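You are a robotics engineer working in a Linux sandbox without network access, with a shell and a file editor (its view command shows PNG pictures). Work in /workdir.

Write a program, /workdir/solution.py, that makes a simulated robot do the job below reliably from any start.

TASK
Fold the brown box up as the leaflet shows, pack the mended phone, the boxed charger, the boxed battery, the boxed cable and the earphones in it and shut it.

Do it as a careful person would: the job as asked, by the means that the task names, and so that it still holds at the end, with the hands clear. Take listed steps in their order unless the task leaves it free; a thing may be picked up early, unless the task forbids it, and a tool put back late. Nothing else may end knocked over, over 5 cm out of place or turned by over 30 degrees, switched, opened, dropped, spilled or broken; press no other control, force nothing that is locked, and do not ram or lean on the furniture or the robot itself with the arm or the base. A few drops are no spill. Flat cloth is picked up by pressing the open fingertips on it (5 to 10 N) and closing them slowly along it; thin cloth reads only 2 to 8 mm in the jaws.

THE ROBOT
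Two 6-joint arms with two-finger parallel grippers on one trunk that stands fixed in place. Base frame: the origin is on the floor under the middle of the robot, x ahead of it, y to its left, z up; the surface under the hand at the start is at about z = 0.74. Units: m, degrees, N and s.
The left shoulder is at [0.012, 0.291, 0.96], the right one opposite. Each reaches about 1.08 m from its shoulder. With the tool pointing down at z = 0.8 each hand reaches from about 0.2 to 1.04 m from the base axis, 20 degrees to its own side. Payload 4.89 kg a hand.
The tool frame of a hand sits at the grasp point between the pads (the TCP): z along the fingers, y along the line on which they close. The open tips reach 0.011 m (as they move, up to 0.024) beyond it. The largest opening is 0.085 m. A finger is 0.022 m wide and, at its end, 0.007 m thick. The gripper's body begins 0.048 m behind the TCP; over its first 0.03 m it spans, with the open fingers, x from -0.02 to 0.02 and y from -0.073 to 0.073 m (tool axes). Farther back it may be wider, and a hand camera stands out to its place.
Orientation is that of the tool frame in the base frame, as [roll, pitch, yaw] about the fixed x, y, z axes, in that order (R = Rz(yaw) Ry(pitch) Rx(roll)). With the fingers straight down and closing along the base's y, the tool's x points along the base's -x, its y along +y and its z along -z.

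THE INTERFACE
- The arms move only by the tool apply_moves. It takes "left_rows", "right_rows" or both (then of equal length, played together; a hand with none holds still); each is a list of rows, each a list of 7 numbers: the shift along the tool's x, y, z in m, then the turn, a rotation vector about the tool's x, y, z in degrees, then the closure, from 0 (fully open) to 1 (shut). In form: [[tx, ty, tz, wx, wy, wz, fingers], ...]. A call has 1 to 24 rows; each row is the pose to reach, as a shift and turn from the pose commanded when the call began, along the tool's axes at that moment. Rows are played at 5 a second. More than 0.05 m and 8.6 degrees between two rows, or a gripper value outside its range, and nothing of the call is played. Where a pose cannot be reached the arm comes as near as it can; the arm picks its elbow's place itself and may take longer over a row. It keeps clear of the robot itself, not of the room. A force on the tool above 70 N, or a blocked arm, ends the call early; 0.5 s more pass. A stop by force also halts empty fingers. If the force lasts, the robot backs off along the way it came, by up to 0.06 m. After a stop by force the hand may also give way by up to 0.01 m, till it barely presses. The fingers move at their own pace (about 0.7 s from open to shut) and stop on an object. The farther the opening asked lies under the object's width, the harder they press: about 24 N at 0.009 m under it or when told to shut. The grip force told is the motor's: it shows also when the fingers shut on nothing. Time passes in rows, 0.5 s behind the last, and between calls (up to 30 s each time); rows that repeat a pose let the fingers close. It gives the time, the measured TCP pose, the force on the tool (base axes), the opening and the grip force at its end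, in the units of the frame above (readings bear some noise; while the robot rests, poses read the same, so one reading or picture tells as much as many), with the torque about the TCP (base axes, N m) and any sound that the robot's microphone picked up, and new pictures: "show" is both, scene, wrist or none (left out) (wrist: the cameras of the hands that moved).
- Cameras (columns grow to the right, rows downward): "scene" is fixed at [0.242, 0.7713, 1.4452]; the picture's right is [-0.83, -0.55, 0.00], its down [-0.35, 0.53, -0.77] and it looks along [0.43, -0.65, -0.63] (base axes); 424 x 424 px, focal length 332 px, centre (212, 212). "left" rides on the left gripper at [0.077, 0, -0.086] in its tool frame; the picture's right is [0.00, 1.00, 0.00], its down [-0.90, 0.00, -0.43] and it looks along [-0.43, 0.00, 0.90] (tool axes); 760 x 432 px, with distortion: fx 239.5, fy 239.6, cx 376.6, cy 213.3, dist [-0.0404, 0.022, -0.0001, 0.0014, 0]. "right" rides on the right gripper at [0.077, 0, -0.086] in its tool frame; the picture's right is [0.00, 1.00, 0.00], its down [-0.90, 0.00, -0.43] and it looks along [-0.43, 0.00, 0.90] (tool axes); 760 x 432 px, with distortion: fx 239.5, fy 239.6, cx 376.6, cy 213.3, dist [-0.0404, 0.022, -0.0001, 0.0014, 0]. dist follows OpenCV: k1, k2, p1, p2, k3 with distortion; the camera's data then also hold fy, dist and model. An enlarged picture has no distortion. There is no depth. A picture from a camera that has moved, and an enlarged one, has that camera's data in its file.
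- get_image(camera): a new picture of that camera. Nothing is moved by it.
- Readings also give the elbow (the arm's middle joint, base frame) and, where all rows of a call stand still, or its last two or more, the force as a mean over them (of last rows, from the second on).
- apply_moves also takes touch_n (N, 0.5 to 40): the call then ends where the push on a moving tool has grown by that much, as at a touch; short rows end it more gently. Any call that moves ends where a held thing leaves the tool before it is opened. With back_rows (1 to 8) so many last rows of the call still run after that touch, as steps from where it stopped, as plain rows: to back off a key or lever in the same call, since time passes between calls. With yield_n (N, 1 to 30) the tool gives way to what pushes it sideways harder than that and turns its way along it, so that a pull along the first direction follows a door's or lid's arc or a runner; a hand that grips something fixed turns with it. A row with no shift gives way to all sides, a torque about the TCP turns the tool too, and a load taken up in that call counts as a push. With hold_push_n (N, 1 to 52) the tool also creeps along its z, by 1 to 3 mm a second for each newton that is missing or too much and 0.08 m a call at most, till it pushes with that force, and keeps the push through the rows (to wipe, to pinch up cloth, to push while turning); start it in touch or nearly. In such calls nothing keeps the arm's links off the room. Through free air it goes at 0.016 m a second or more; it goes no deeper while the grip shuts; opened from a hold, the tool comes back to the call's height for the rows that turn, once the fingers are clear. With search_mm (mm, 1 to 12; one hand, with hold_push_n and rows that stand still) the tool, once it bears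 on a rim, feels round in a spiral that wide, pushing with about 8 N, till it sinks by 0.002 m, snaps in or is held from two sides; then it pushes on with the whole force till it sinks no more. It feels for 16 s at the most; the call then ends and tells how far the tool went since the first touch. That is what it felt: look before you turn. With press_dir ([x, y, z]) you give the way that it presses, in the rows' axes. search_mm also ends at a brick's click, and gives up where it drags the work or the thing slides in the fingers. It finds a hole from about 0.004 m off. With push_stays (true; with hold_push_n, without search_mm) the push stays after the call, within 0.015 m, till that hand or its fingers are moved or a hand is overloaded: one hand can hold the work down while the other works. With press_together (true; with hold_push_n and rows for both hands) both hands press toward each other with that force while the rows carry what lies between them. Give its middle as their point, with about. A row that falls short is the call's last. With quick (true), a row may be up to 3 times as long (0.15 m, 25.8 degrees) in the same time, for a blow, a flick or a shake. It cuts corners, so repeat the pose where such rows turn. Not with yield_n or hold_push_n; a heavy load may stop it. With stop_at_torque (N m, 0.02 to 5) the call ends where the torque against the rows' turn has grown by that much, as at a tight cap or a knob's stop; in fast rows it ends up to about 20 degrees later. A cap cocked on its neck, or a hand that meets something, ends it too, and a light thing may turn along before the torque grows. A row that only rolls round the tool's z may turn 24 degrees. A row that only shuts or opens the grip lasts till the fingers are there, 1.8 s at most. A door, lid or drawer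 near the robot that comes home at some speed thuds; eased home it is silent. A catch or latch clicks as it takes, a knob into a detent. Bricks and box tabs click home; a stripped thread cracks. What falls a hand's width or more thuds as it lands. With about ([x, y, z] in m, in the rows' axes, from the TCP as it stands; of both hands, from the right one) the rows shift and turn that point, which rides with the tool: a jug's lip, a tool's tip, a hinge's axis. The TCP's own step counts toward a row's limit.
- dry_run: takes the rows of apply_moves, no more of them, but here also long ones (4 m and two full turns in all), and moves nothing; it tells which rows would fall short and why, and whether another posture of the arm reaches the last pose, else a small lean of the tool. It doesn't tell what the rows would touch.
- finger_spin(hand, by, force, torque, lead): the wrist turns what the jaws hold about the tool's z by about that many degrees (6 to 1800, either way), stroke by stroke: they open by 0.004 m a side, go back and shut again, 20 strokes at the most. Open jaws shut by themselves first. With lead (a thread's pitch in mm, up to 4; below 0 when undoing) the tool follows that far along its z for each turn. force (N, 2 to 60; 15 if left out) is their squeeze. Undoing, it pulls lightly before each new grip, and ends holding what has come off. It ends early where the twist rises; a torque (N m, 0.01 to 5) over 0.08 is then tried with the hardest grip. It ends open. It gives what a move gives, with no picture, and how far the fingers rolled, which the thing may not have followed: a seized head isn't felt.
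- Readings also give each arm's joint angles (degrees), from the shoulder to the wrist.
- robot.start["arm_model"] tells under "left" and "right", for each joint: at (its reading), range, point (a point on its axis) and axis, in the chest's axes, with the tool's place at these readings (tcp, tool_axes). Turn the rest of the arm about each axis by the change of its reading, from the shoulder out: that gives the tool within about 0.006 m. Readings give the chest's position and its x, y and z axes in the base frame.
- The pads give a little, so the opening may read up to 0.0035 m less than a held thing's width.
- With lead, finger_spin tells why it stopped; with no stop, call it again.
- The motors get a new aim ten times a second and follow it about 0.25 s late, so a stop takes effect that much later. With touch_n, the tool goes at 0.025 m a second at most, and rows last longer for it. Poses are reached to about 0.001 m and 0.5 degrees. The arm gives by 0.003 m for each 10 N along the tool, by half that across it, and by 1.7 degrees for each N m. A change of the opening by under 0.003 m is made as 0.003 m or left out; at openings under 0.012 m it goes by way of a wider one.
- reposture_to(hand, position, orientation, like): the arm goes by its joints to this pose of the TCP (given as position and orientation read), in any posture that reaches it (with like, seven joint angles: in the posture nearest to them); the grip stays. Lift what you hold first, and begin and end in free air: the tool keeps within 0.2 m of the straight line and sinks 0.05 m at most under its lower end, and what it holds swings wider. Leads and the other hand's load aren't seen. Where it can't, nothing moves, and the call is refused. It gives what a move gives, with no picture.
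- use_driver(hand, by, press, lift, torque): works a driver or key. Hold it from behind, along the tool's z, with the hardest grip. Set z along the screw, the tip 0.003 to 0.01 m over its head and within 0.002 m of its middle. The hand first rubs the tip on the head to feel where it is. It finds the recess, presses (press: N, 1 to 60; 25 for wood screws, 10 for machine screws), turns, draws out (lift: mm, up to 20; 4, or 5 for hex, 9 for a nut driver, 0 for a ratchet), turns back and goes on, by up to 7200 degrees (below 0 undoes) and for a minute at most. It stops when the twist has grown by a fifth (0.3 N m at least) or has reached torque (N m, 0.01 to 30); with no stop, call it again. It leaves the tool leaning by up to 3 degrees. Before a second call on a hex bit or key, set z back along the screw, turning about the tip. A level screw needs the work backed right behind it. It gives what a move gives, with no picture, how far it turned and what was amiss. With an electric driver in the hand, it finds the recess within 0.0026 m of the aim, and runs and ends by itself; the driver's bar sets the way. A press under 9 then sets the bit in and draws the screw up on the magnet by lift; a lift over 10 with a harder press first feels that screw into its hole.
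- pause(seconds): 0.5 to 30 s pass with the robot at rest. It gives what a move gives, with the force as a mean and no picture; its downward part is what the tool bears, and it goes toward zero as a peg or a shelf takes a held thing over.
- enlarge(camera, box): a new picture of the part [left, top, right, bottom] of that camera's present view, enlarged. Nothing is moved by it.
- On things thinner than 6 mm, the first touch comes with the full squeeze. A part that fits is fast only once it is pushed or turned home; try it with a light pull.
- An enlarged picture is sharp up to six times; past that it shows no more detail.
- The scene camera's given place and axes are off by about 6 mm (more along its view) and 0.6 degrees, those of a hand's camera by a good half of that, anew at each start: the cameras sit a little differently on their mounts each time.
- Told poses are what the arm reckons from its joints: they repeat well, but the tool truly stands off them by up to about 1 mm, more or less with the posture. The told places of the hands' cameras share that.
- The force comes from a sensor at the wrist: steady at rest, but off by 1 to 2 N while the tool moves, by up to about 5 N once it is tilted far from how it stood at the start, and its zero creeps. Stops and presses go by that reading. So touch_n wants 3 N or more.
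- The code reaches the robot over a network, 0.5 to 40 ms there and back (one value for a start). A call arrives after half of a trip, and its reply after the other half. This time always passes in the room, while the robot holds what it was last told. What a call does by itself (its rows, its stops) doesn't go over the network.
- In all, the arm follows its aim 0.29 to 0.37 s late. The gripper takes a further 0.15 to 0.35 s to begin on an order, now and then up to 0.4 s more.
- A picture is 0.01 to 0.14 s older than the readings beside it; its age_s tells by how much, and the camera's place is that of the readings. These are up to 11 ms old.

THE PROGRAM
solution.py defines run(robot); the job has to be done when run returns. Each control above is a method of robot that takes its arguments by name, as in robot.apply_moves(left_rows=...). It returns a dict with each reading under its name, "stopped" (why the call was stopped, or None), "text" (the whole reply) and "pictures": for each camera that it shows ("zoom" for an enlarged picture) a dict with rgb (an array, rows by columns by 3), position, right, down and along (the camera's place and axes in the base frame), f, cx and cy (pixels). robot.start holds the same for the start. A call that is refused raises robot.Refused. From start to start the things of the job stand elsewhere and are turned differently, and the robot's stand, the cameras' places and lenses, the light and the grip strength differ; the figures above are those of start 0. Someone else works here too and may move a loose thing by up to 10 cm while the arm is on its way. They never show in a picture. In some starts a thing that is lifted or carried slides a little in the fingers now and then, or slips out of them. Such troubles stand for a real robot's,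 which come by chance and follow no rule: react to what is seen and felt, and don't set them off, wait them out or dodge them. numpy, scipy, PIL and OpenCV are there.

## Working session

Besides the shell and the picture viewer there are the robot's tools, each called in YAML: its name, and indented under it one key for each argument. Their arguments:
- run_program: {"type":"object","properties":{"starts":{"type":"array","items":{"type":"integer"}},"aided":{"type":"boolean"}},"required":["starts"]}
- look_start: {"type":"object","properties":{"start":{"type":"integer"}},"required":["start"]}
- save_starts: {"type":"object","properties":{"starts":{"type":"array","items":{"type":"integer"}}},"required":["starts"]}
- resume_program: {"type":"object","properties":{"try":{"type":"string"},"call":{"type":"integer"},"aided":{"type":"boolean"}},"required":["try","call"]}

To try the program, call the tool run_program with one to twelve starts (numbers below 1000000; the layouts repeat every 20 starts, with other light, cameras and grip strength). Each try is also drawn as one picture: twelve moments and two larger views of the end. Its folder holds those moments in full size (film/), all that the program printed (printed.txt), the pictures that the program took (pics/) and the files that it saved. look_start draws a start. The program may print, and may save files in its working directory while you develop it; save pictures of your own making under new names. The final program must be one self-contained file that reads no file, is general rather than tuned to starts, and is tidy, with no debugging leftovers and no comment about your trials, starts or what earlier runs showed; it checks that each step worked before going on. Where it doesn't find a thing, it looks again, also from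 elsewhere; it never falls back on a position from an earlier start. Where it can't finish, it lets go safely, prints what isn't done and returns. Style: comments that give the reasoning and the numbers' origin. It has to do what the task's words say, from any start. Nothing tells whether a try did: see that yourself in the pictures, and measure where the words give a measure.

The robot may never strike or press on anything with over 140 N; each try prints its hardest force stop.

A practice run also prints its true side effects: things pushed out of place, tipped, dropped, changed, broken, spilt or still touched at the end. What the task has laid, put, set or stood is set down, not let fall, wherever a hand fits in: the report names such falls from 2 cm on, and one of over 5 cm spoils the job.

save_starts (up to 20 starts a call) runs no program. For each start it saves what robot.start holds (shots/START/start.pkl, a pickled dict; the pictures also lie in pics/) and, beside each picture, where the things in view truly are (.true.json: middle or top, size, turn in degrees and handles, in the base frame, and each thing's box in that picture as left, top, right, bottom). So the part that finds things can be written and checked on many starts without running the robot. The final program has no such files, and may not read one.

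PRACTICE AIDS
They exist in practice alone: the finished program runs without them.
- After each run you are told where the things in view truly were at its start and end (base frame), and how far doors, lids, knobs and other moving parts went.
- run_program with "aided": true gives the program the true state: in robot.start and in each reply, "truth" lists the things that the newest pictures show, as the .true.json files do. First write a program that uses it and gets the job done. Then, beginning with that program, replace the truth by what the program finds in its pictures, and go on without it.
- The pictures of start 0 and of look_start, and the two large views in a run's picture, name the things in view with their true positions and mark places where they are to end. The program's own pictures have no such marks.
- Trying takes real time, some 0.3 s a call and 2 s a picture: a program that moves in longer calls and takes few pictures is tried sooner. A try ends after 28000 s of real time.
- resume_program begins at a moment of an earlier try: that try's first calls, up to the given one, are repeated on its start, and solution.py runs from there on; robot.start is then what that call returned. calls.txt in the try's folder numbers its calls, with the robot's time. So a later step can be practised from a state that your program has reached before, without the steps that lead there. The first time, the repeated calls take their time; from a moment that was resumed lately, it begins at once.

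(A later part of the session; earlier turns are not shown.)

View /workdir/pics/all_scene.png

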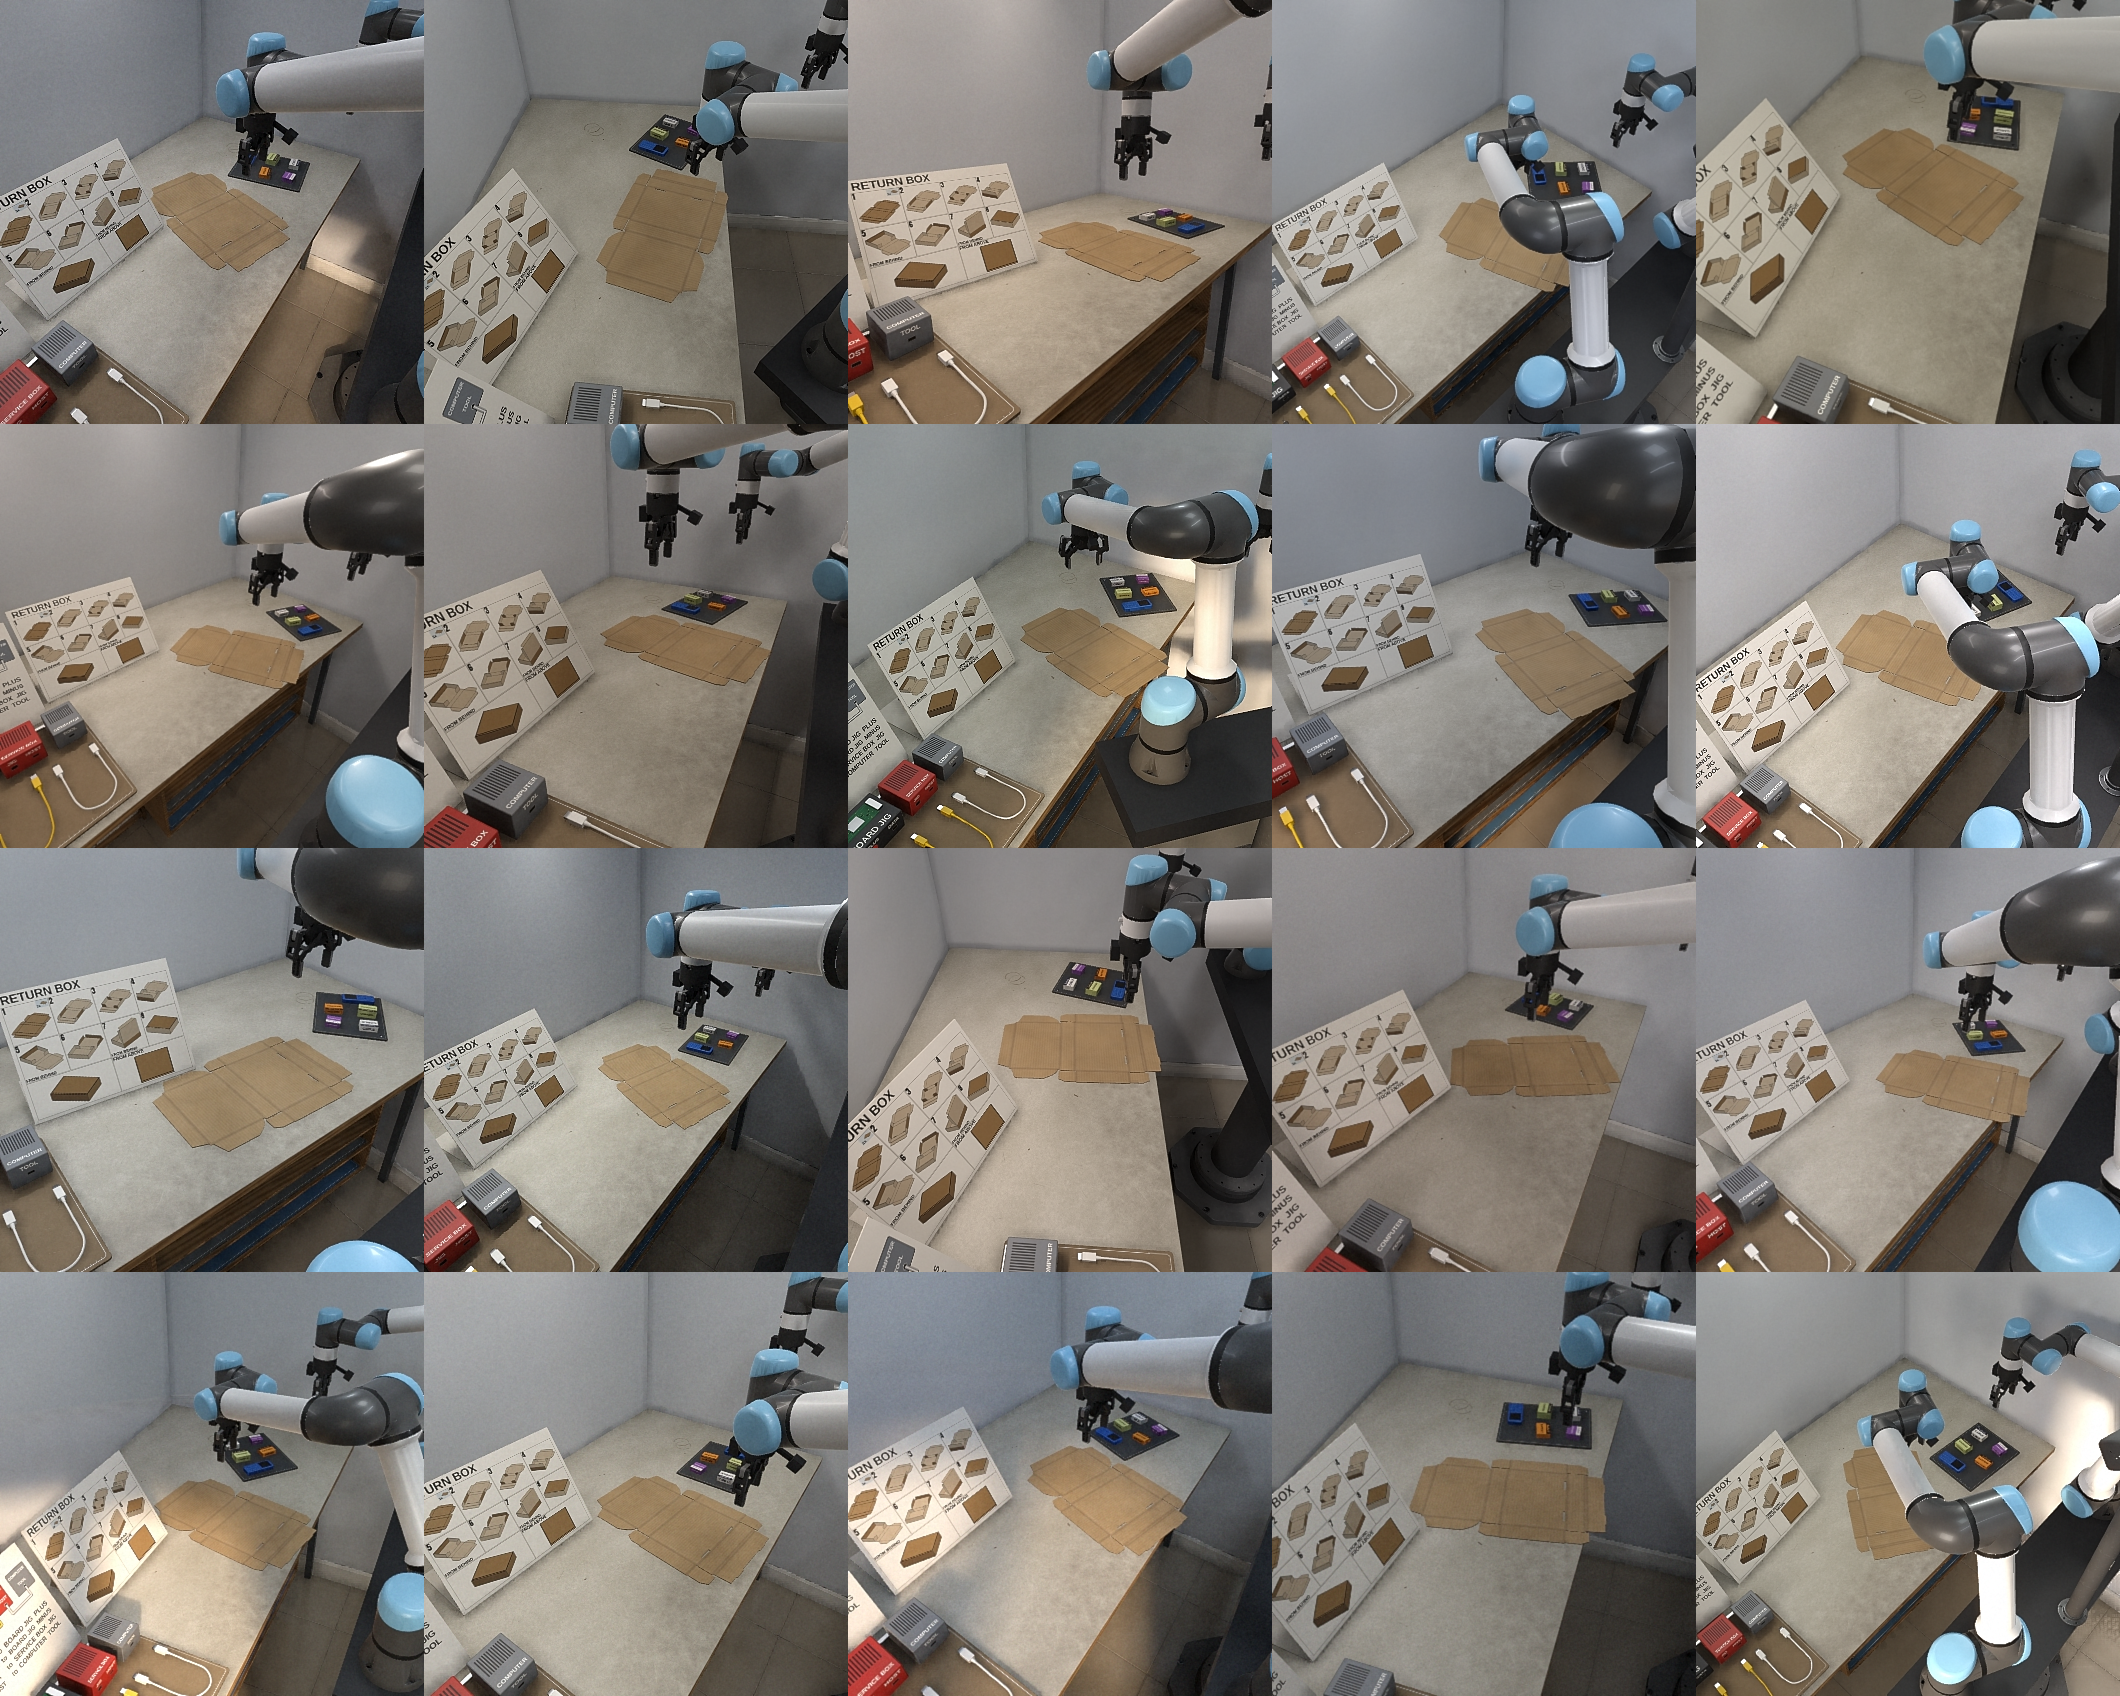

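```bash
cd /workdir; cat > solution.py <<'E'
import numpy as np, pickle
from PIL import Image
from scipy.spatial.transform import Rotation as Ro
def run(robot):
    def sv(r,n,c='zoom'):
        p=r['pictures'][c]; Image.fromarray(p['rgb']).save(n+'.png'); pickle.dump(p,open(n+'.pkl','wb')); print(n,p['rgb'].shape)
    r=robot.enlarge(camera='scene',box=[0,160,200,310]); sv(r,'leaf'); print(r['text'])
    for i,b in enumerate([[0,170,90,260],[80,160,170,250],[10,220,100,310],[90,200,180,290]]):
        sv(robot.enlarge(camera='scene',box=b),f'leaf{i}')
    sv(robot.enlarge(camera='left',box=[230,0,530,300]),'l0')
    print(robot.start.get('truth'))
E
```

```text
(no output)
```

run_program:
  starts: [2]
  aided: true

```text
start 2: the program ran to its end; ended at 1 s after 6 calls; force stops 0; side effects: none; picture: runs/003_start2/film.png
truly, at the start (base frame, m): brown box middle [0.679, -0.011, 0.741], turned -93.0 degrees; mended phone middle [0.622, -0.313, 0.754], turned -98.0 degrees; brown box inside top [0.681, -0.011, 0.743], turned -93.0 degrees; boxed charger middle [0.715, -0.306, 0.758], turned -105.0 degrees; boxed battery middle [0.695, -0.409, 0.754], turned -96.0 degrees; boxed cable middle [0.803, -0.323, 0.755], turned -99.0 degrees; earphones middle [0.783, -0.426, 0.755], turned -107.0 degrees; brown box front wall middle [0.575, -0.006, 0.741], turned to -0.0 degrees (shut 90.0, open 0.0); brown box left side middle [0.685, 0.123, 0.741], turned to 0.0 degrees (shut 90.0, open 0.0); brown box wall top middle [0.549, -0.005, 0.741], turned to -0.0 degrees (shut 90.0, open 0.0); brown box left front ear middle [0.579, 0.128, 0.741], turned to -0.0 degrees (shut 90.0, open 0.0); brown box inner wall middle [0.524, -0.004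, 0.741], turned to 0.0 degrees (shut 90.0, open 0.0); brown box back wall middle [0.783, -0.016, 0.741], turned to -0.0 degrees (shut 90.0, open 0.0); brown box left back ear middle [0.789, 0.118, 0.741], turned to 0.0 degrees (shut 90.0, open 0.0); brown box right side middle [0.673, -0.145, 0.741], turned to 0.0 degrees (shut 90.0, open 0.0); brown box right front ear middle [0.566, -0.14, 0.741], turned to -0.0 degrees (shut 90.0, open 0.0)
truly, at the end (base frame, m): brown box middle [0.679, -0.011, 0.741], turned -93.0 degrees; mended phone middle [0.622, -0.313, 0.754], turned -98.0 degrees; brown box inside top [0.681, -0.011, 0.743], turned -93.0 degrees; boxed charger middle [0.715, -0.306, 0.758], turned -105.0 degrees; boxed battery middle [0.695, -0.409, 0.754], turned -96.0 degrees; boxed cable middle [0.803, -0.323, 0.755], turned -99.0 degrees; earphones middle [0.783, -0.426, 0.755], turned -107.0 degrees; brown box front wall middle [0.575, -0.006, 0.741], turned to -0.0 degrees (shut 90.0, open 0.0); brown box left side middle [0.685, 0.123, 0.741], turned to 0.0 degrees (shut 90.0, open 0.0); brown box wall top middle [0.549, -0.005, 0.741], turned to -0.0 degrees (shut 90.0, open 0.0); brown box left front ear middle [0.579, 0.128, 0.741], turned to -0.0 degrees (shut 90.0, open 0.0); brown box inner wall middle [0.524, -0.004, 0.741], turned to 0.0 degrees (shut 90.0, open 0.0); brown box back wall middle [0.783, -0.016, 0.741], turned to -0.0 degrees (shut 90.0, open 0.0); brown box left back ear middle [0.789, 0.118, 0.741], turned to 0.0 degrees (shut 90.0, open 0.0); brown box right side middle [0.673, -0.145, 0.741], turned to 0.0 degrees (shut 90.0, open 0.0); brown box right front ear middle [0.566, -0.14, 0.741], turned to -0.0 degrees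 (shut 90.0, open 0.0)
truly, parts that move: brown box front wall turns from 90 (shut) to 0 (open) degrees: -0 at the start, -0 to -0 on the way, -0 at the end; brown box left side turns from 90 (shut) to 0 (open) degrees: 0 at the start, 0 to 0 on the way, 0 at the end; brown box wall top turns from 90 (shut) to 0 (open) degrees: -0 at the start, -0 to -0 on the way, -0 at the end; brown box left front ear turns from 90 (shut) to 0 (open) degrees: -0 at the start, -0 to -0 on the way, -0 at the end; brown box inner wall turns from 90 (shut) to 0 (open) degrees: 0 at the start, 0 to 0 on the way, 0 at the end; brown box back wall turns from 90 (shut) to 0 (open) degrees: -0 at the start, -0 to -0 on the way, -0 at the end; brown box left back ear turns from 90 (shut) to 0 (open) degrees: 0 at the start, 0 to 0 on the way, 0 at the end; brown box right side turns from 90 (shut) to 0 (open) degrees: 0 at the start, 0 to 0 on the way, 0 at the end
: [0.746, 0.762]}, {'name': 'brown box inside', 'top': [0.681, -0.011, 0.743], 'size': [0.196, 0.126], 'yaw': -93.0}, {'name': 'boxed charger', 'centre': [0.715, -0.306, 0.758], 'size': [0.056, 0.042, 0.024], 'yaw': -105.0, 'tilt': 0, 'foot_top_z': [0.746, 0.77]}, {'name': 'boxed battery', 'centre': [0.695, -0.409, 0.754], 'size': [0.056, 0.04, 0.016], 'yaw': -96.0, 'tilt': 0, 'foot_top_z': [0.746, 0.762]}, {'name': 'boxed cable', 'centre': [0.803, -0.323, 0.755], 'size': [0.052, 0.038, 0.019], 'yaw': -99.0, 'tilt': 0, 'foot_top_z': [0.746, 0.765]}, {'name': 'earphones', 'centre': [0.783, -0.426, 0.755], 'size': [0.044, 0.04, 0.019], 'yaw': -107.0, 'tilt': 0, 'foot_top_z': [0.746, 0.765]}, {'name': 'brown box front wall', 'centre': [0.575, -0.006, 0.741], 'moves': 'turns', 'axis': [0.05, 1.0, 0.0], 'pivot': [0.598, -0.007, 0.741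], 'now': -0.0, 'shut_open': [90.0, 0.0]}, {'name': 'brown box left side', 'centre': [0.685, 0.123, 0.741], 'moves': 'turns', 'axis': [1.0, -0.05, 0.0], 'pivot': [0.684, 0.1, 0.741], 'now': 0.0, 'shut_open': [90.0, 0.0]}, {'name': 'brown box wall top', 'centre': [0.549, -0.005, 0.741], 'moves': 'turns', 'axis': [0.05, 1.0, 0.0], 'pivot': [0.553, -0.005, 0.741], 'now': -0.0, 'shut_open': [90.0, 0.0]}, {'name': 'brown box left front ear', 'centre': [0.579, 0.128, 0.741], 'handles': [[0.556, 0.119, 0.741]], 'moves': 'turns', 'axis': [0.05, 1.0, 0.0], 'pivot': [0.607, 0.127, 0.741], 'now': -0.0, 'shut_open': [90.0, 0.0]}, {'name': 'brown box inner wall', 'centre': [0.524, -0.004, 0.741], 'handles': [[0.51, -0.003, 0.741]], 'moves': 'turns', 'axis': [0.05, 1.0, 0.0], 'pivot': [0.546, -0.005, 0.741], 'now': 0.0, 'shut_open': [90.0, 0.0]}, {'name': 'brown box back wall', 'centre': [0.783, -0.016, 0.741], 'moves': 'turns', 'axis': [-0.05, -1.0, 0.0], 'pivot': [0.761, -0.015, 0.741], 'now': -0.0, 'shut_open': [90.0, 0.0]}, {'name': 'brown box left back ear', 'centre': [0.789, 0.118, 0.741], 'handles': [[0.807, 0.108, 0.741]], 'moves': 'turns', 'axis': [-0.05, -1.0, 0.0], 'pivot': [0.763, 0.12, 0.741], 'now': 0.0, 'shut_open': [90.0, 0.0]}, {'name': 'brown box right side', 'centre': [0.673, -0.145, 0.741], 'moves': 'turns', 'axis': [-1.0, 0.05, 0.0], 'pivot': [0.674, -0.123, 0.741], 'now': 0.0, 'shut_open': [90.0, 0.0]}, {'name': 'brown box right front ear', 'centre': [0.566, -0.14, 0.741], 'handles': [[0.544, -0.135, 0.741]], 'moves': 'turns', 'axis': [0.05, 1.0, 0.0], 'pivot': [0.595, -0.142, 0.741], 'now': -0.0, 'shut_open': [90.0, 0.0]}]
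```

```bash
cd /workdir; ls -R runs/003_start2; cat runs/003_start2/calls.txt; head -c 1200 runs/003_start2/printed.txt
```

```text
runs/003_start2:
calls.txt
film
film.png
l0.pkl
l0.png
leaf.pkl
leaf.png
leaf0.pkl
leaf0.png
leaf1.pkl
leaf1.png
leaf2.pkl
leaf2.png
leaf3.pkl
leaf3.png
pics
printed.txt
solution.py

runs/003_start2/film:
00_0s.png
01_0s.png
02_0s.png
03_0s.png
04_0s.png
05_0s.png
06_1s.png
07_1s.png
08_1s.png
09_1s.png
10_1s.png
11_1s.png

runs/003_start2/pics:
000_left.json
000_left.png
000_right.json
000_right.png
000_scene.json
000_scene.png
001_zoom.json
001_zoom.png
002_zoom.json
002_zoom.png
003_zoom.json
003_zoom.png
004_zoom.json
004_zoom.png
005_zoom.json
005_zoom.png
006_zoom.json
006_zoom.png
1 0.1 s enlarge
2 0.2 s enlarge
3 0.3 s enlarge
4 0.5 s enlarge
5 0.6 s enlarge
6 0.8 s enlarge
leaf (424, 424, 3)
2.12 times; it has an f, cx and cy of its own
leaf0 (424, 424, 3)
leaf1 (424, 424, 3)
leaf2 (424, 424, 3)
leaf3 (424, 424, 3)
l0 (434, 760, 3)
[{'name': 'brown box', 'centre': [0.679, -0.011, 0.741], 'size': [0.223, 0.163, 0.003], 'yaw': -93.0, 'tilt': 0, 'foot_top_z': [0.74, 0.743]}, {'name': 'mended phone', 'centre': [0.622, -0.313, 0.754], 'size': [0.104, 0.043, 0.016], 'yaw': -98.0, 'tilt': 0, 'foot_top_z': [0.746, 0.762]}, {'name': 'brown box inside', 'top': [0.681, -0.011, 0.743], 'size': [0.196, 0.126], 'yaw': -93.0}, {'name': 'boxed charger', 'centre': [0.715, -0.306, 0.758], 'size': [0.056, 0.042, 0.024], 'yaw': -105.0, 'tilt': 0, 'foot_top_z': [0.746, 0.77]}, {'name': 'boxed battery', 'centre': [0.695, -0.409, 0.754], 'size': [0.056, 0.04, 0.016], 'yaw': -96.0, 'tilt': 0, 'foot_top_z': [0.746, 0.762]}, {'name': 'boxed cable', 'centre': [0.803, -0.323, 0.755], 'size': [0.052, 0.038, 0.019], 'yaw': -99.0, 'tilt': 0, 'foot_top_z': [0.746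, 0.765]}, {'name': 'earphones', 'centre': [0.783, -0.426, 0.755], 'size': [0.044, 0.04, 0.019], 'yaw': -107.0, 'tilt': 0, 'foot_top_z': [0.746, 0.765]}, {'name': 'brown box front wall', 'centre': [0.575, -0.006, 0.741], 'm
```

View /workdir/runs/003_start2/leaf.png

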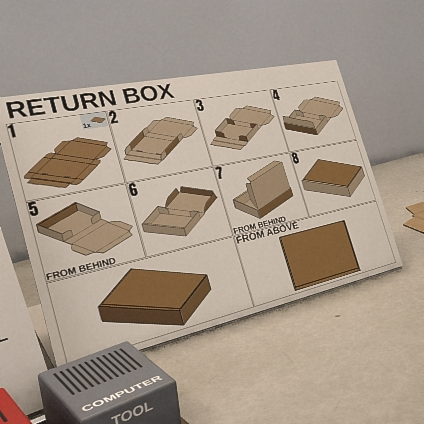

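```bash
mkdir -p /workdir/dev; cd /workdir; cat > dev/lib0.py <<'E'
import numpy as np, pickle, cv2
from PIL import Image
from scipy.spatial.transform import Rotation as Ro
def Rm(o): return Ro.from_euler('xyz',o,degrees=True).as_matrix()
def rot(ax,deg):
    ax=np.array(ax,float); return Ro.from_rotvec(ax/np.linalg.norm(ax)*np.radians(deg)).as_matrix()
DOWN=np.diag([-1.,1,-1])
class B:
    def __init__(s,robot):
        s.r=robot; s.last=robot.start
        s.p={h:np.array(robot.start[h+'_position']) for h in('left','right')}
        s.R={h:Rm(robot.start[h+'_orientation']) for h in('left','right')}
        s.g={'left':0.,'right':0.}
    def go(s,h,p=None,R=None,g=None,v=0.04,w=8,**kw):
        p=s.p[h] if p is None else np.array(p,float); R=s.R[h] if R is None else R; g=s.g[h] if g is None else g
        p0,R0=s.p[h],s.R[h]
        rv=Ro.from_matrix(R0.T@R).as_rotvec()
        n=max(1,int(np.ceil(max(np.linalg.norm(p-p0)/v,np.degrees(np.linalg.norm(rv))/w))))
        P=[(p0+(p-p0)*k/n,R0@Ro.from_rotvec(rv*k/n).as_matrix()) for k in range(1,n+1)]
        for i in range(0,n,24):
            rows=[list(s.R[h].T@(q-s.p[h]))+list(np.degrees(Ro.from_matrix(s.R[h].T@Q).as_rotvec()))+[g] for q,Q in P[i:i+24]]
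            r=s.r.apply_moves(**{h+'_rows':[[float(x) for x in w_] for w_ in rows]},**kw)
            s.p[h],s.R[h]=P[min(n,i+24)-1]; s.g[h]=g; s.last=r
            if r['stopped']:
                print('STOP',r['stopped']); s.p[h]=np.array(r[h+'_position']); s.R[h]=Rm(r[h+'_orientation']); break
        return r
def sv(r,n,c='zoom'):
    p=r['pictures'][c]; Image.fromarray(p['rgb']).save(n+'.png'); pickle.dump(p,open(n+'.pkl','wb'))
E
cat dev/lib0.py > solution.py; cat >> solution.py <<'E'
def run(robot):
    b=B(robot)
    # camera straight down over the blank
    R=rot([0,1,0],25.5)@DOWN
    r=b.go('left',[0.60,-0.011,1.05],R); print(r['text'])
    r=robot.get_image(camera='left'); sv(r,'top','left'); print(r['pictures']['left']['position'],r['pictures']['left']['along'])
    sv(robot.enlarge(camera='left',box=[230,60,530,330]),'topz')
    for i,(x,y) in enumerate([(0.62,0.08),(0.62,-0.09),(0.80,-0.1),(0.8,0.08),(0.95,0.0)]):
        r=b.go('left',[x-0.02,y,0.87],R); print(r['left_position'])
        sv(robot.get_image(camera='left'),f'n{i}','left')
    b.go('left',[0.7,0.1,1.0],R)
    r=b.go('left',[0.82,0.30,0.98],rot([0,0,1],25)@rot([0,1,0],-20)@DOWN); print(r['text'])
    sv(robot.get_image(camera='left'),'leaf','left')
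    sv(robot.get_image(camera='scene'),'sc','scene')
    sv(robot.enlarge(camera='left',box=[230,60,530,330]),'leafz')
E
```

```text
(no output)
```

run_program:
  starts: [2]

```text
start 2: the program ran to its end; ended at 16 s after 18 calls; force stops 0; side effects: none; picture: runs/004_start2/film.png
truly, at the start (base frame, m): brown box middle [0.679, -0.011, 0.741], turned -93.0 degrees; mended phone middle [0.622, -0.313, 0.754], turned -98.0 degrees; brown box inside top [0.681, -0.011, 0.743], turned -93.0 degrees; boxed charger middle [0.715, -0.306, 0.758], turned -105.0 degrees; boxed battery middle [0.695, -0.409, 0.754], turned -96.0 degrees; boxed cable middle [0.803, -0.323, 0.755], turned -99.0 degrees; earphones middle [0.783, -0.426, 0.755], turned -107.0 degrees; brown box front wall middle [0.575, -0.006, 0.741], turned to -0.0 degrees (shut 90.0, open 0.0); brown box left side middle [0.685, 0.123, 0.741], turned to 0.0 degrees (shut 90.0, open 0.0); brown box wall top middle [0.549, -0.005, 0.741], turned to -0.0 degrees (shut 90.0, open 0.0); brown box left front ear middle [0.579, 0.128, 0.741], turned to -0.0 degrees (shut 90.0, open 0.0); brown box inner wall middle [0.524, -0.004, 0.741], turned to 0.0 degrees (shut 90.0, open 0.0); brown box back wall middle [0.783, -0.016, 0.741], turned to -0.0 degrees (shut 90.0, open 0.0); brown box left back ear middle [0.789, 0.118, 0.741], turned to 0.0 degrees (shut 90.0, open 0.0); brown box right side middle [0.673, -0.145, 0.741], turned to 0.0 degrees (shut 90.0, open 0.0); brown box right front ear middle [0.566, -0.14, 0.741], turned to -0.0 degrees (shut 90.0, open 0.0)
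truly, at the end (base frame, m): brown box middle [0.679, -0.011, 0.741], turned -93.0 degrees; mended phone middle [0.622, -0.313, 0.754], turned -98.0 degrees; brown box inside top [0.681, -0.011, 0.743], turned -93.0 degrees; boxed charger middle [0.715, -0.306, 0.758], turned -105.0 degrees; boxed battery middle [0.695, -0.409, 0.754], turned -96.0 degrees; boxed cable middle [0.803, -0.323, 0.755], turned -99.0 degrees; earphones middle [0.783, -0.426, 0.755], turned -107.0 degrees; brown box left side middle [0.685, 0.123, 0.741], turned to 0.0 degrees (shut 90.0, open 0.0); box folding leaflet middle [0.945, 0.427, 0.873], turned -97.0 degrees; brown box left front ear middle [0.579, 0.128, 0.741], turned to -0.0 degrees (shut 90.0, open 0.0); brown box left back ear middle [0.789, 0.118, 0.741], turned to 0.0 degrees (shut 90.0, open 0.0); white plug middle [0.627, 0.619, 0.751], turned -90.0 degrees; mini computer middle [0.742, 0.647, 0.774], turned -90.0 degrees; brown box right front ear middle [0.566, -0.14, 0.741], turned to -0.0 degrees (shut 90.0, open 0.0); small black mat middle [0.709, -0.361, 0.743], turned -101.0 degrees; brown box left lid wing middle [0.891, 0.103, 0.741], turned to 0.0 degrees (shut 90.0, open 0.0)
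truly, parts that move: brown box front wall turns from 90 (shut) to 0 (open) degrees: -0 at the start, -0 to -0 on the way, -0 at the end; brown box left side turns from 90 (shut) to 0 (open) degrees: 0 at the start, 0 to 0 on the way, 0 at the end; brown box wall top turns from 90 (shut) to 0 (open) degrees: -0 at the start, -0 to -0 on the way, -0 at the end; brown box left front ear turns from 90 (shut) to 0 (open) degrees: -0 at the start, -0 to -0 on the way, -0 at the end; brown box inner wall turns from 90 (shut) to 0 (open) degrees: 0 at the start, 0 to 0 on the way, 0 at the end; brown box back wall turns from 90 (shut) to 0 (open) degrees: -0 at the start, -0 to -0 on the way, -0 at the end; brown box left back ear turns from 90 (shut) to 0 (open) degrees: 0 at the start, 0 to 0 on the way, 0 at the end; brown box right side turns from 90 (shut) to 0 (open) degrees: 0 at the start, 0 to 0 on the way, 0 at the end
t: 1.6
left_position: [0.5996, -0.0111, 1.0501]
left_orientation: [179.9, -25.4, 179.9]
left_ft_force: [-0.4, 0.6, -0.2]
left_wrist_torque: [-0.12, -0.04, 0.02]
left_grip_width: 0.0853
left_grip_force: 0.1
left_joint angles: [23.9, 41.3, 0.0, 44.3, 62.1, 80.1, 21.7]
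left_elbow: [0.314, 0.2999, 1.279]
right_position: [0.4235, -0.3673, 1.0159]
right_orientation: [-179.9, -0.1, 179.9]
right_ft_force: [0.2, -0.2, -0.1]
right_wrist_torque: [0.03, 0.03, 0.01]
right_grip_width: 0.0853
right_grip_force: 0.0
right_joint angles: [-13.0, -18.5, 0.0, 124.1, 105.5, 90.1, -12.9]
right_elbow: [-0.07, -0.3831, 1.363]
left joints allow a turn about the tool's z of: [190.0, -150.0]
chest position: [0.0001, -0.0, 0.9597]
chest axes: [[1.0, -0.0001, 0.0001], [0.0001, 1.0, 0.0], [-0.0001, 0.0, 1.0]]
[ 0.5658 -0.0109  1.1612] [ 1.0e-04  1.3e-03 -1.0e+00]
[0.6002, 0.0802, 0.8695]
[0.5998, -0.0903, 0.8701]
[0.6965, -0.0945, 0.8694]
[0.6965, 0.0855, 0.8693]
[0.7746, 0.0434, 0.8687]
t: 15.8
left_position: [0.6638, 0.3439, 0.9785]
left_orientation: [-179.6, 19.9, -154.9]
left_ft_force: [-0.7, -0.3, 0.3]
left_wrist_torque: [0.05, -0.09, 0.0]
left_grip_width: 0.0853
left_grip_force: 0.0
left_joint angles: [-2.7, 12.4, 0.0, 108.4, 139.5, 97.1, 21.2]
left_elbow: [0.1521, 0.4169, 1.375]
right_position: [0.4238, -0.3671, 1.0158]
right_orientation: [-179.9, -0.1, 179.9]
right_ft_force: [0.8, 0.2, 0.0]
right_wrist_torque: [-0.04, 0.1, 0.02]
right_grip_width: 0.0853
right_grip_force: 0.0
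right_joint angles: [-13.0, -18.5, 0.0, 124.1, 105.5, 90.1, -13.0]
right_elbow: [-0.07, -0.3831, 1.363]
left joints allow a turn about the tool's z of: [190.0, -150.0]
chest position: [0.0001, 0.0001, 0.9597]
chest axes: [[1.0, 0.0001, 0.0], [-0.0001, 1.0, 0.0], [0.0, 0.0, 1.0]]
```

View /workdir/runs/004_start2/top.png

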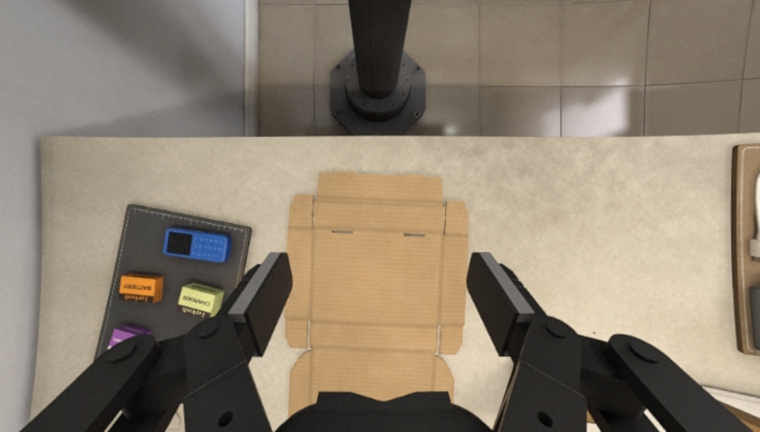

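View /workdir/runs/004_start2/leaf.png

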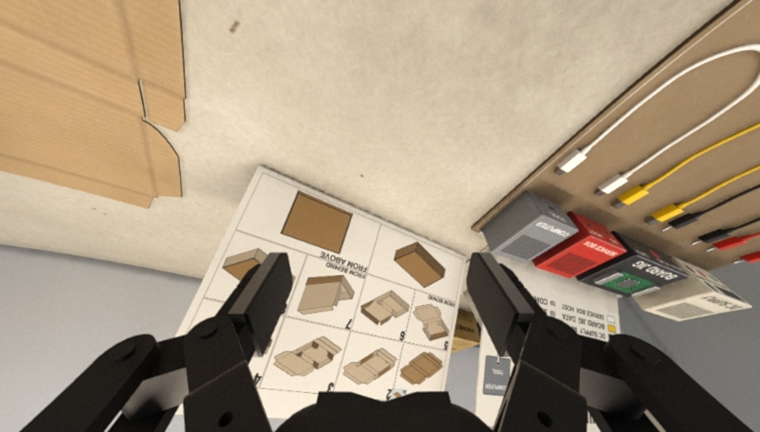

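View /workdir/runs/004_start2/n0.png

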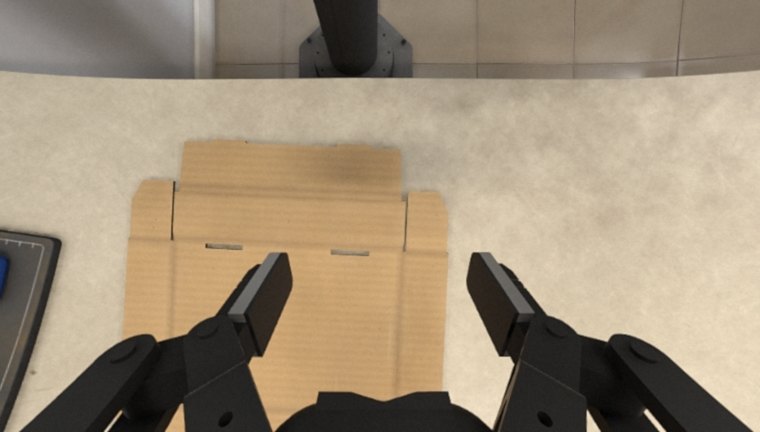

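```bash
cd /workdir; cat dev/lib0.py > solution.py; cat >> solution.py <<'E'
def run(robot):
    b=B(robot)
    b.go('left',[0.70,0.3,1.05],DOWN)
    r=b.go('left',[0.76,0.45,0.90],rot([0,0,1],-7)@rot([0,1,0],-45)@DOWN); print(r['left_position'])
    sv(robot.get_image(camera='left'),'leaf','left')
    k=0
    for y in (90,150,210,270,330):
      for x in (230,330,430):
        sv(robot.enlarge(camera='left',box=[x,y-5,x+130,y+69]),f'z{k}'); k+=1
    b.go('left',[0.70,0.3,1.05],DOWN)
    k=0
    for x in (0.56,0.68,0.80,0.92,1.0):
      for y in (0.1,-0.01,-0.12):
        r=b.go('left',[x,y,0.86],DOWN if x>0.6 else rot([0,1,0],15)@DOWN); print(r['left_position'])
        sv(robot.enlarge(camera='left',box=[190,20,570,236]),f'm{k}'); k+=1
E
```

```text
(no output)
```

run_program:
  starts: [2]

```text
start 2: the program ran to its end; ended at 34 s after 49 calls; force stops 0; side effects: none; picture: runs/005_start2/film.png
truly, at the start (base frame, m): brown box middle [0.679, -0.011, 0.741], turned -93.0 degrees; mended phone middle [0.622, -0.313, 0.754], turned -98.0 degrees; brown box inside top [0.681, -0.011, 0.743], turned -93.0 degrees; boxed charger middle [0.715, -0.306, 0.758], turned -105.0 degrees; boxed battery middle [0.695, -0.409, 0.754], turned -96.0 degrees; boxed cable middle [0.803, -0.323, 0.755], turned -99.0 degrees; earphones middle [0.783, -0.426, 0.755], turned -107.0 degrees; brown box front wall middle [0.575, -0.006, 0.741], turned to -0.0 degrees (shut 90.0, open 0.0); brown box left side middle [0.685, 0.123, 0.741], turned to 0.0 degrees (shut 90.0, open 0.0); brown box wall top middle [0.549, -0.005, 0.741], turned to -0.0 degrees (shut 90.0, open 0.0); brown box left front ear middle [0.579, 0.128, 0.741], turned to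 -0.0 degrees (shut 90.0, open 0.0); brown box inner wall middle [0.524, -0.004, 0.741], turned to 0.0 degrees (shut 90.0, open 0.0); brown box back wall middle [0.783, -0.016, 0.741], turned to -0.0 degrees (shut 90.0, open 0.0); brown box left back ear middle [0.789, 0.118, 0.741], turned to 0.0 degrees (shut 90.0, open 0.0); brown box right side middle [0.673, -0.145, 0.741], turned to 0.0 degrees (shut 90.0, open 0.0); brown box right front ear middle [0.566, -0.14, 0.741], turned to -0.0 degrees (shut 90.0, open 0.0)
truly, at the end (base frame, m): brown box middle [0.679, -0.011, 0.741], turned -93.0 degrees; mended phone middle [0.622, -0.313, 0.754], turned -98.0 degrees; brown box inside top [0.681, -0.011, 0.743], turned -93.0 degrees; boxed charger middle [0.715, -0.306, 0.758], turned -105.0 degrees; boxed battery middle [0.695, -0.409, 0.754], turned -96.0 degrees; boxed cable middle [0.803, -0.323, 0.755], turned -99.0 degrees; earphones middle [0.783, -0.426, 0.755], turned -107.0 degrees; brown box left lid wing middle [0.891, 0.103, 0.741], turned to 0.0 degrees (shut 90.0, open 0.0); brown box left back ear middle [0.789, 0.118, 0.741], turned to 0.0 degrees (shut 90.0, open 0.0); brown box lid flap middle [0.977, -0.025, 0.741], turned to 0.0 degrees (shut 90.0, open 0.0); brown box lid middle [0.882, -0.021, 0.741], turned to 0.0 degrees (shut 90.0, open 0.0); brown box back wall middle [0.783, -0.016, 0.741], turned to -0.0 degrees (shut 90.0, open 0.0); brown box left side middle [0.685, 0.123, 0.741], turned to 0.0 degrees (shut 90.0, open 0.0); box folding leaflet middle [0.951, 0.473, 0.873], turned -95.0 degrees; brown box right lid wing middle [0.879, -0.145, 0.741], turned to 0.0 degrees (shut 90.0, open 0.0); brown box right back ear middle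 [0.776, -0.15, 0.741], turned to 0.0 degrees (shut 90.0, open 0.0)
truly, parts that move: brown box front wall turns from 90 (shut) to 0 (open) degrees: -0 at the start, -0 to -0 on the way, -0 at the end; brown box left side turns from 90 (shut) to 0 (open) degrees: 0 at the start, 0 to 0 on the way, 0 at the end; brown box wall top turns from 90 (shut) to 0 (open) degrees: -0 at the start, -0 to -0 on the way, -0 at the end; brown box left front ear turns from 90 (shut) to 0 (open) degrees: -0 at the start, -0 to -0 on the way, -0 at the end; brown box inner wall turns from 90 (shut) to 0 (open) degrees: 0 at the start, 0 to 0 on the way, 0 at the end; brown box back wall turns from 90 (shut) to 0 (open) degrees: -0 at the start, -0 to -0 on the way, -0 at the end; brown box left back ear turns from 90 (shut) to 0 (open) degrees: 0 at the start, 0 to 0 on the way, 0 at the end; brown box right side turns from 90 (shut) to 0 (open) degrees: 0 at the start, 0 to 0 on the way, 0 at the end
[0.7602, 0.4497, 0.9011]
[0.5598, 0.0999, 0.8602]
[0.5598, -0.0105, 0.8604]
[0.5596, -0.1199, 0.8601]
[0.6803, 0.1003, 0.8605]
[0.6795, -0.0103, 0.8599]
[0.6799, -0.12, 0.8591]
[0.8, 0.1003, 0.8601]
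[0.8, -0.0101, 0.8594]
[0.7989, -0.1194, 0.8596]
[0.9182, 0.1014, 0.8594]
[0.9178, 0.1009, 0.8596]
[0.9157, 0.089, 0.8595]
[0.9498, 0.1905, 0.8587]
[0.9482, 0.1789, 0.8584]
[0.9468, 0.1673, 0.8581]
```

View /workdir/runs/005_start2/leaf.png

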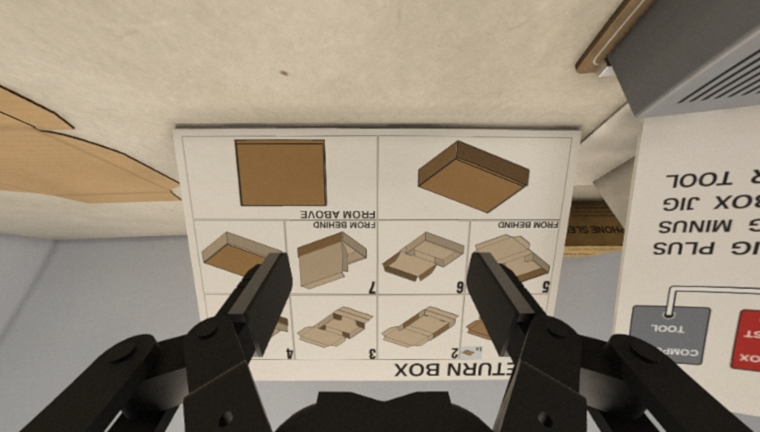

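```bash
cd /workdir; cat > dev/ortho.py <<'E'
import numpy as np,cv2,pickle
def proj(p,X):
    d=X-np.array(p['position']); z=d@np.array(p['along']); x=d@np.array(p['right'])/z; y=d@np.array(p['down'])/z
    if p.get('dist') is not None:
        k1,k2,p1,p2,k3=p['dist']; r2=x*x+y*y; k=1+k1*r2+k2*r2*r2+k3*r2**3
        x,y=x*k+2*p1*x*y+p2*(r2+2*x*x),y*k+p1*(r2+2*y*y)+2*p2*x*y
    u=p['f']*x+p['cx']; v=p.get('fy',p['f'])*y+p['cy']
    u=np.where(z>0,u,-1); return u,v
def ortho(p,O,ex,ey,W,H,res):
    i,j=np.meshgrid(np.arange(W),np.arange(H)); X=np.array(O)+i[...,None]*res*np.array(ex)+j[...,None]*res*np.array(ey)
    u,v=proj(p,X); h,w=p['rgb'].shape[:2]
    return cv2.remap(p['rgb'],(u-.5).astype('f4'),(v-.5).astype('f4'),cv2.INTER_LINEAR),(u>2)&(u<w-2)&(v>2)&(v<h-2),u,v
E
python3 - <<'E'
import sys; sys.path.insert(0,'/workdir/dev')
from ortho import *
from PIL import Image
d='/workdir/runs/005_start2/'
P=pickle.load(open(d+'leaf.pkl','rb'))
O=np.array(P['position'])+np.array(P['along'])+np.array(P['right'])*0.85+np.array(P['down'])*0.72
W,H=1900,1150
out=np.zeros((H,W,3),'u1')
out,_,_,_=ortho(P,O,-np.array(P['right']),-np.array(P['down']),W,H,0.00088)
for k in range(15):
    p=pickle.load(open(d+f'z{k}.pkl','rb')); im,m,_,_=ortho(p,O,-np.array(P['right']),-np.array(P['down']),W,H,0.00088); out[m]=im[m]
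Image.fromarray(out[:800,300:1700]).save('/workdir/pics/leaflet.png')
ims=[Image.open(f'/workdir/runs/003_start2/leaf{i}.png') for i in range(4)]
Wd=Image.new('RGB',(848,848))
for i,m in enumerate(ims): Wd.paste(m,(424*(i%2),424*(i//2)))
Wd.resize((1400,1400),Image.LANCZOS).save('/workdir/pics/leaflet2.png')
# blank
a=np.radians(-3); eu=np.array([np.cos(a),np.sin(a),0]); ev=np.array([-np.sin(a),np.cos(a),0]); C=np.array([0.679,-0.011,0.743])
W,H=1500,1000; res=0.0004
O=C-0.22*eu+0.2*ev
out=np.zeros((H,W,3),'u1'); best=np.full((H,W),1e9)
for k in range(15):
    p=pickle.load(open(d+f'm{k}.pkl','rb')); im,m,u,v=ortho(p,O,eu,-ev,W,H,res)
    s=np.hypot(u-380,(v-200)*1.2); m&=s<best; best[m]=s[m]; out[m]=im[m]
for x in np.arange(-0.2,0.381,0.02):
    cv2.putText(out,f'{x*1000:.0f}',(int((x+0.22)/res)-12,14),0,0.4,(255,0,0)); cv2.line(out,(int((x+0.22)/res),16),(int((x+0.22)/res),30),(255,0,0))
for y in np.arange(-0.18,0.181,0.02):
    cv2.putText(out,f'{y*1000:.0f}',(0,int((0.2-y)/res)),0,0.4,(255,0,0)); cv2.line(out,(0,int((0.2-y)/res)),(30,int((0.2-y)/res)),(255,0,0))
Image.fromarray(out).save('/workdir/pics/blank.png')
E
```

```text
(no output)
```

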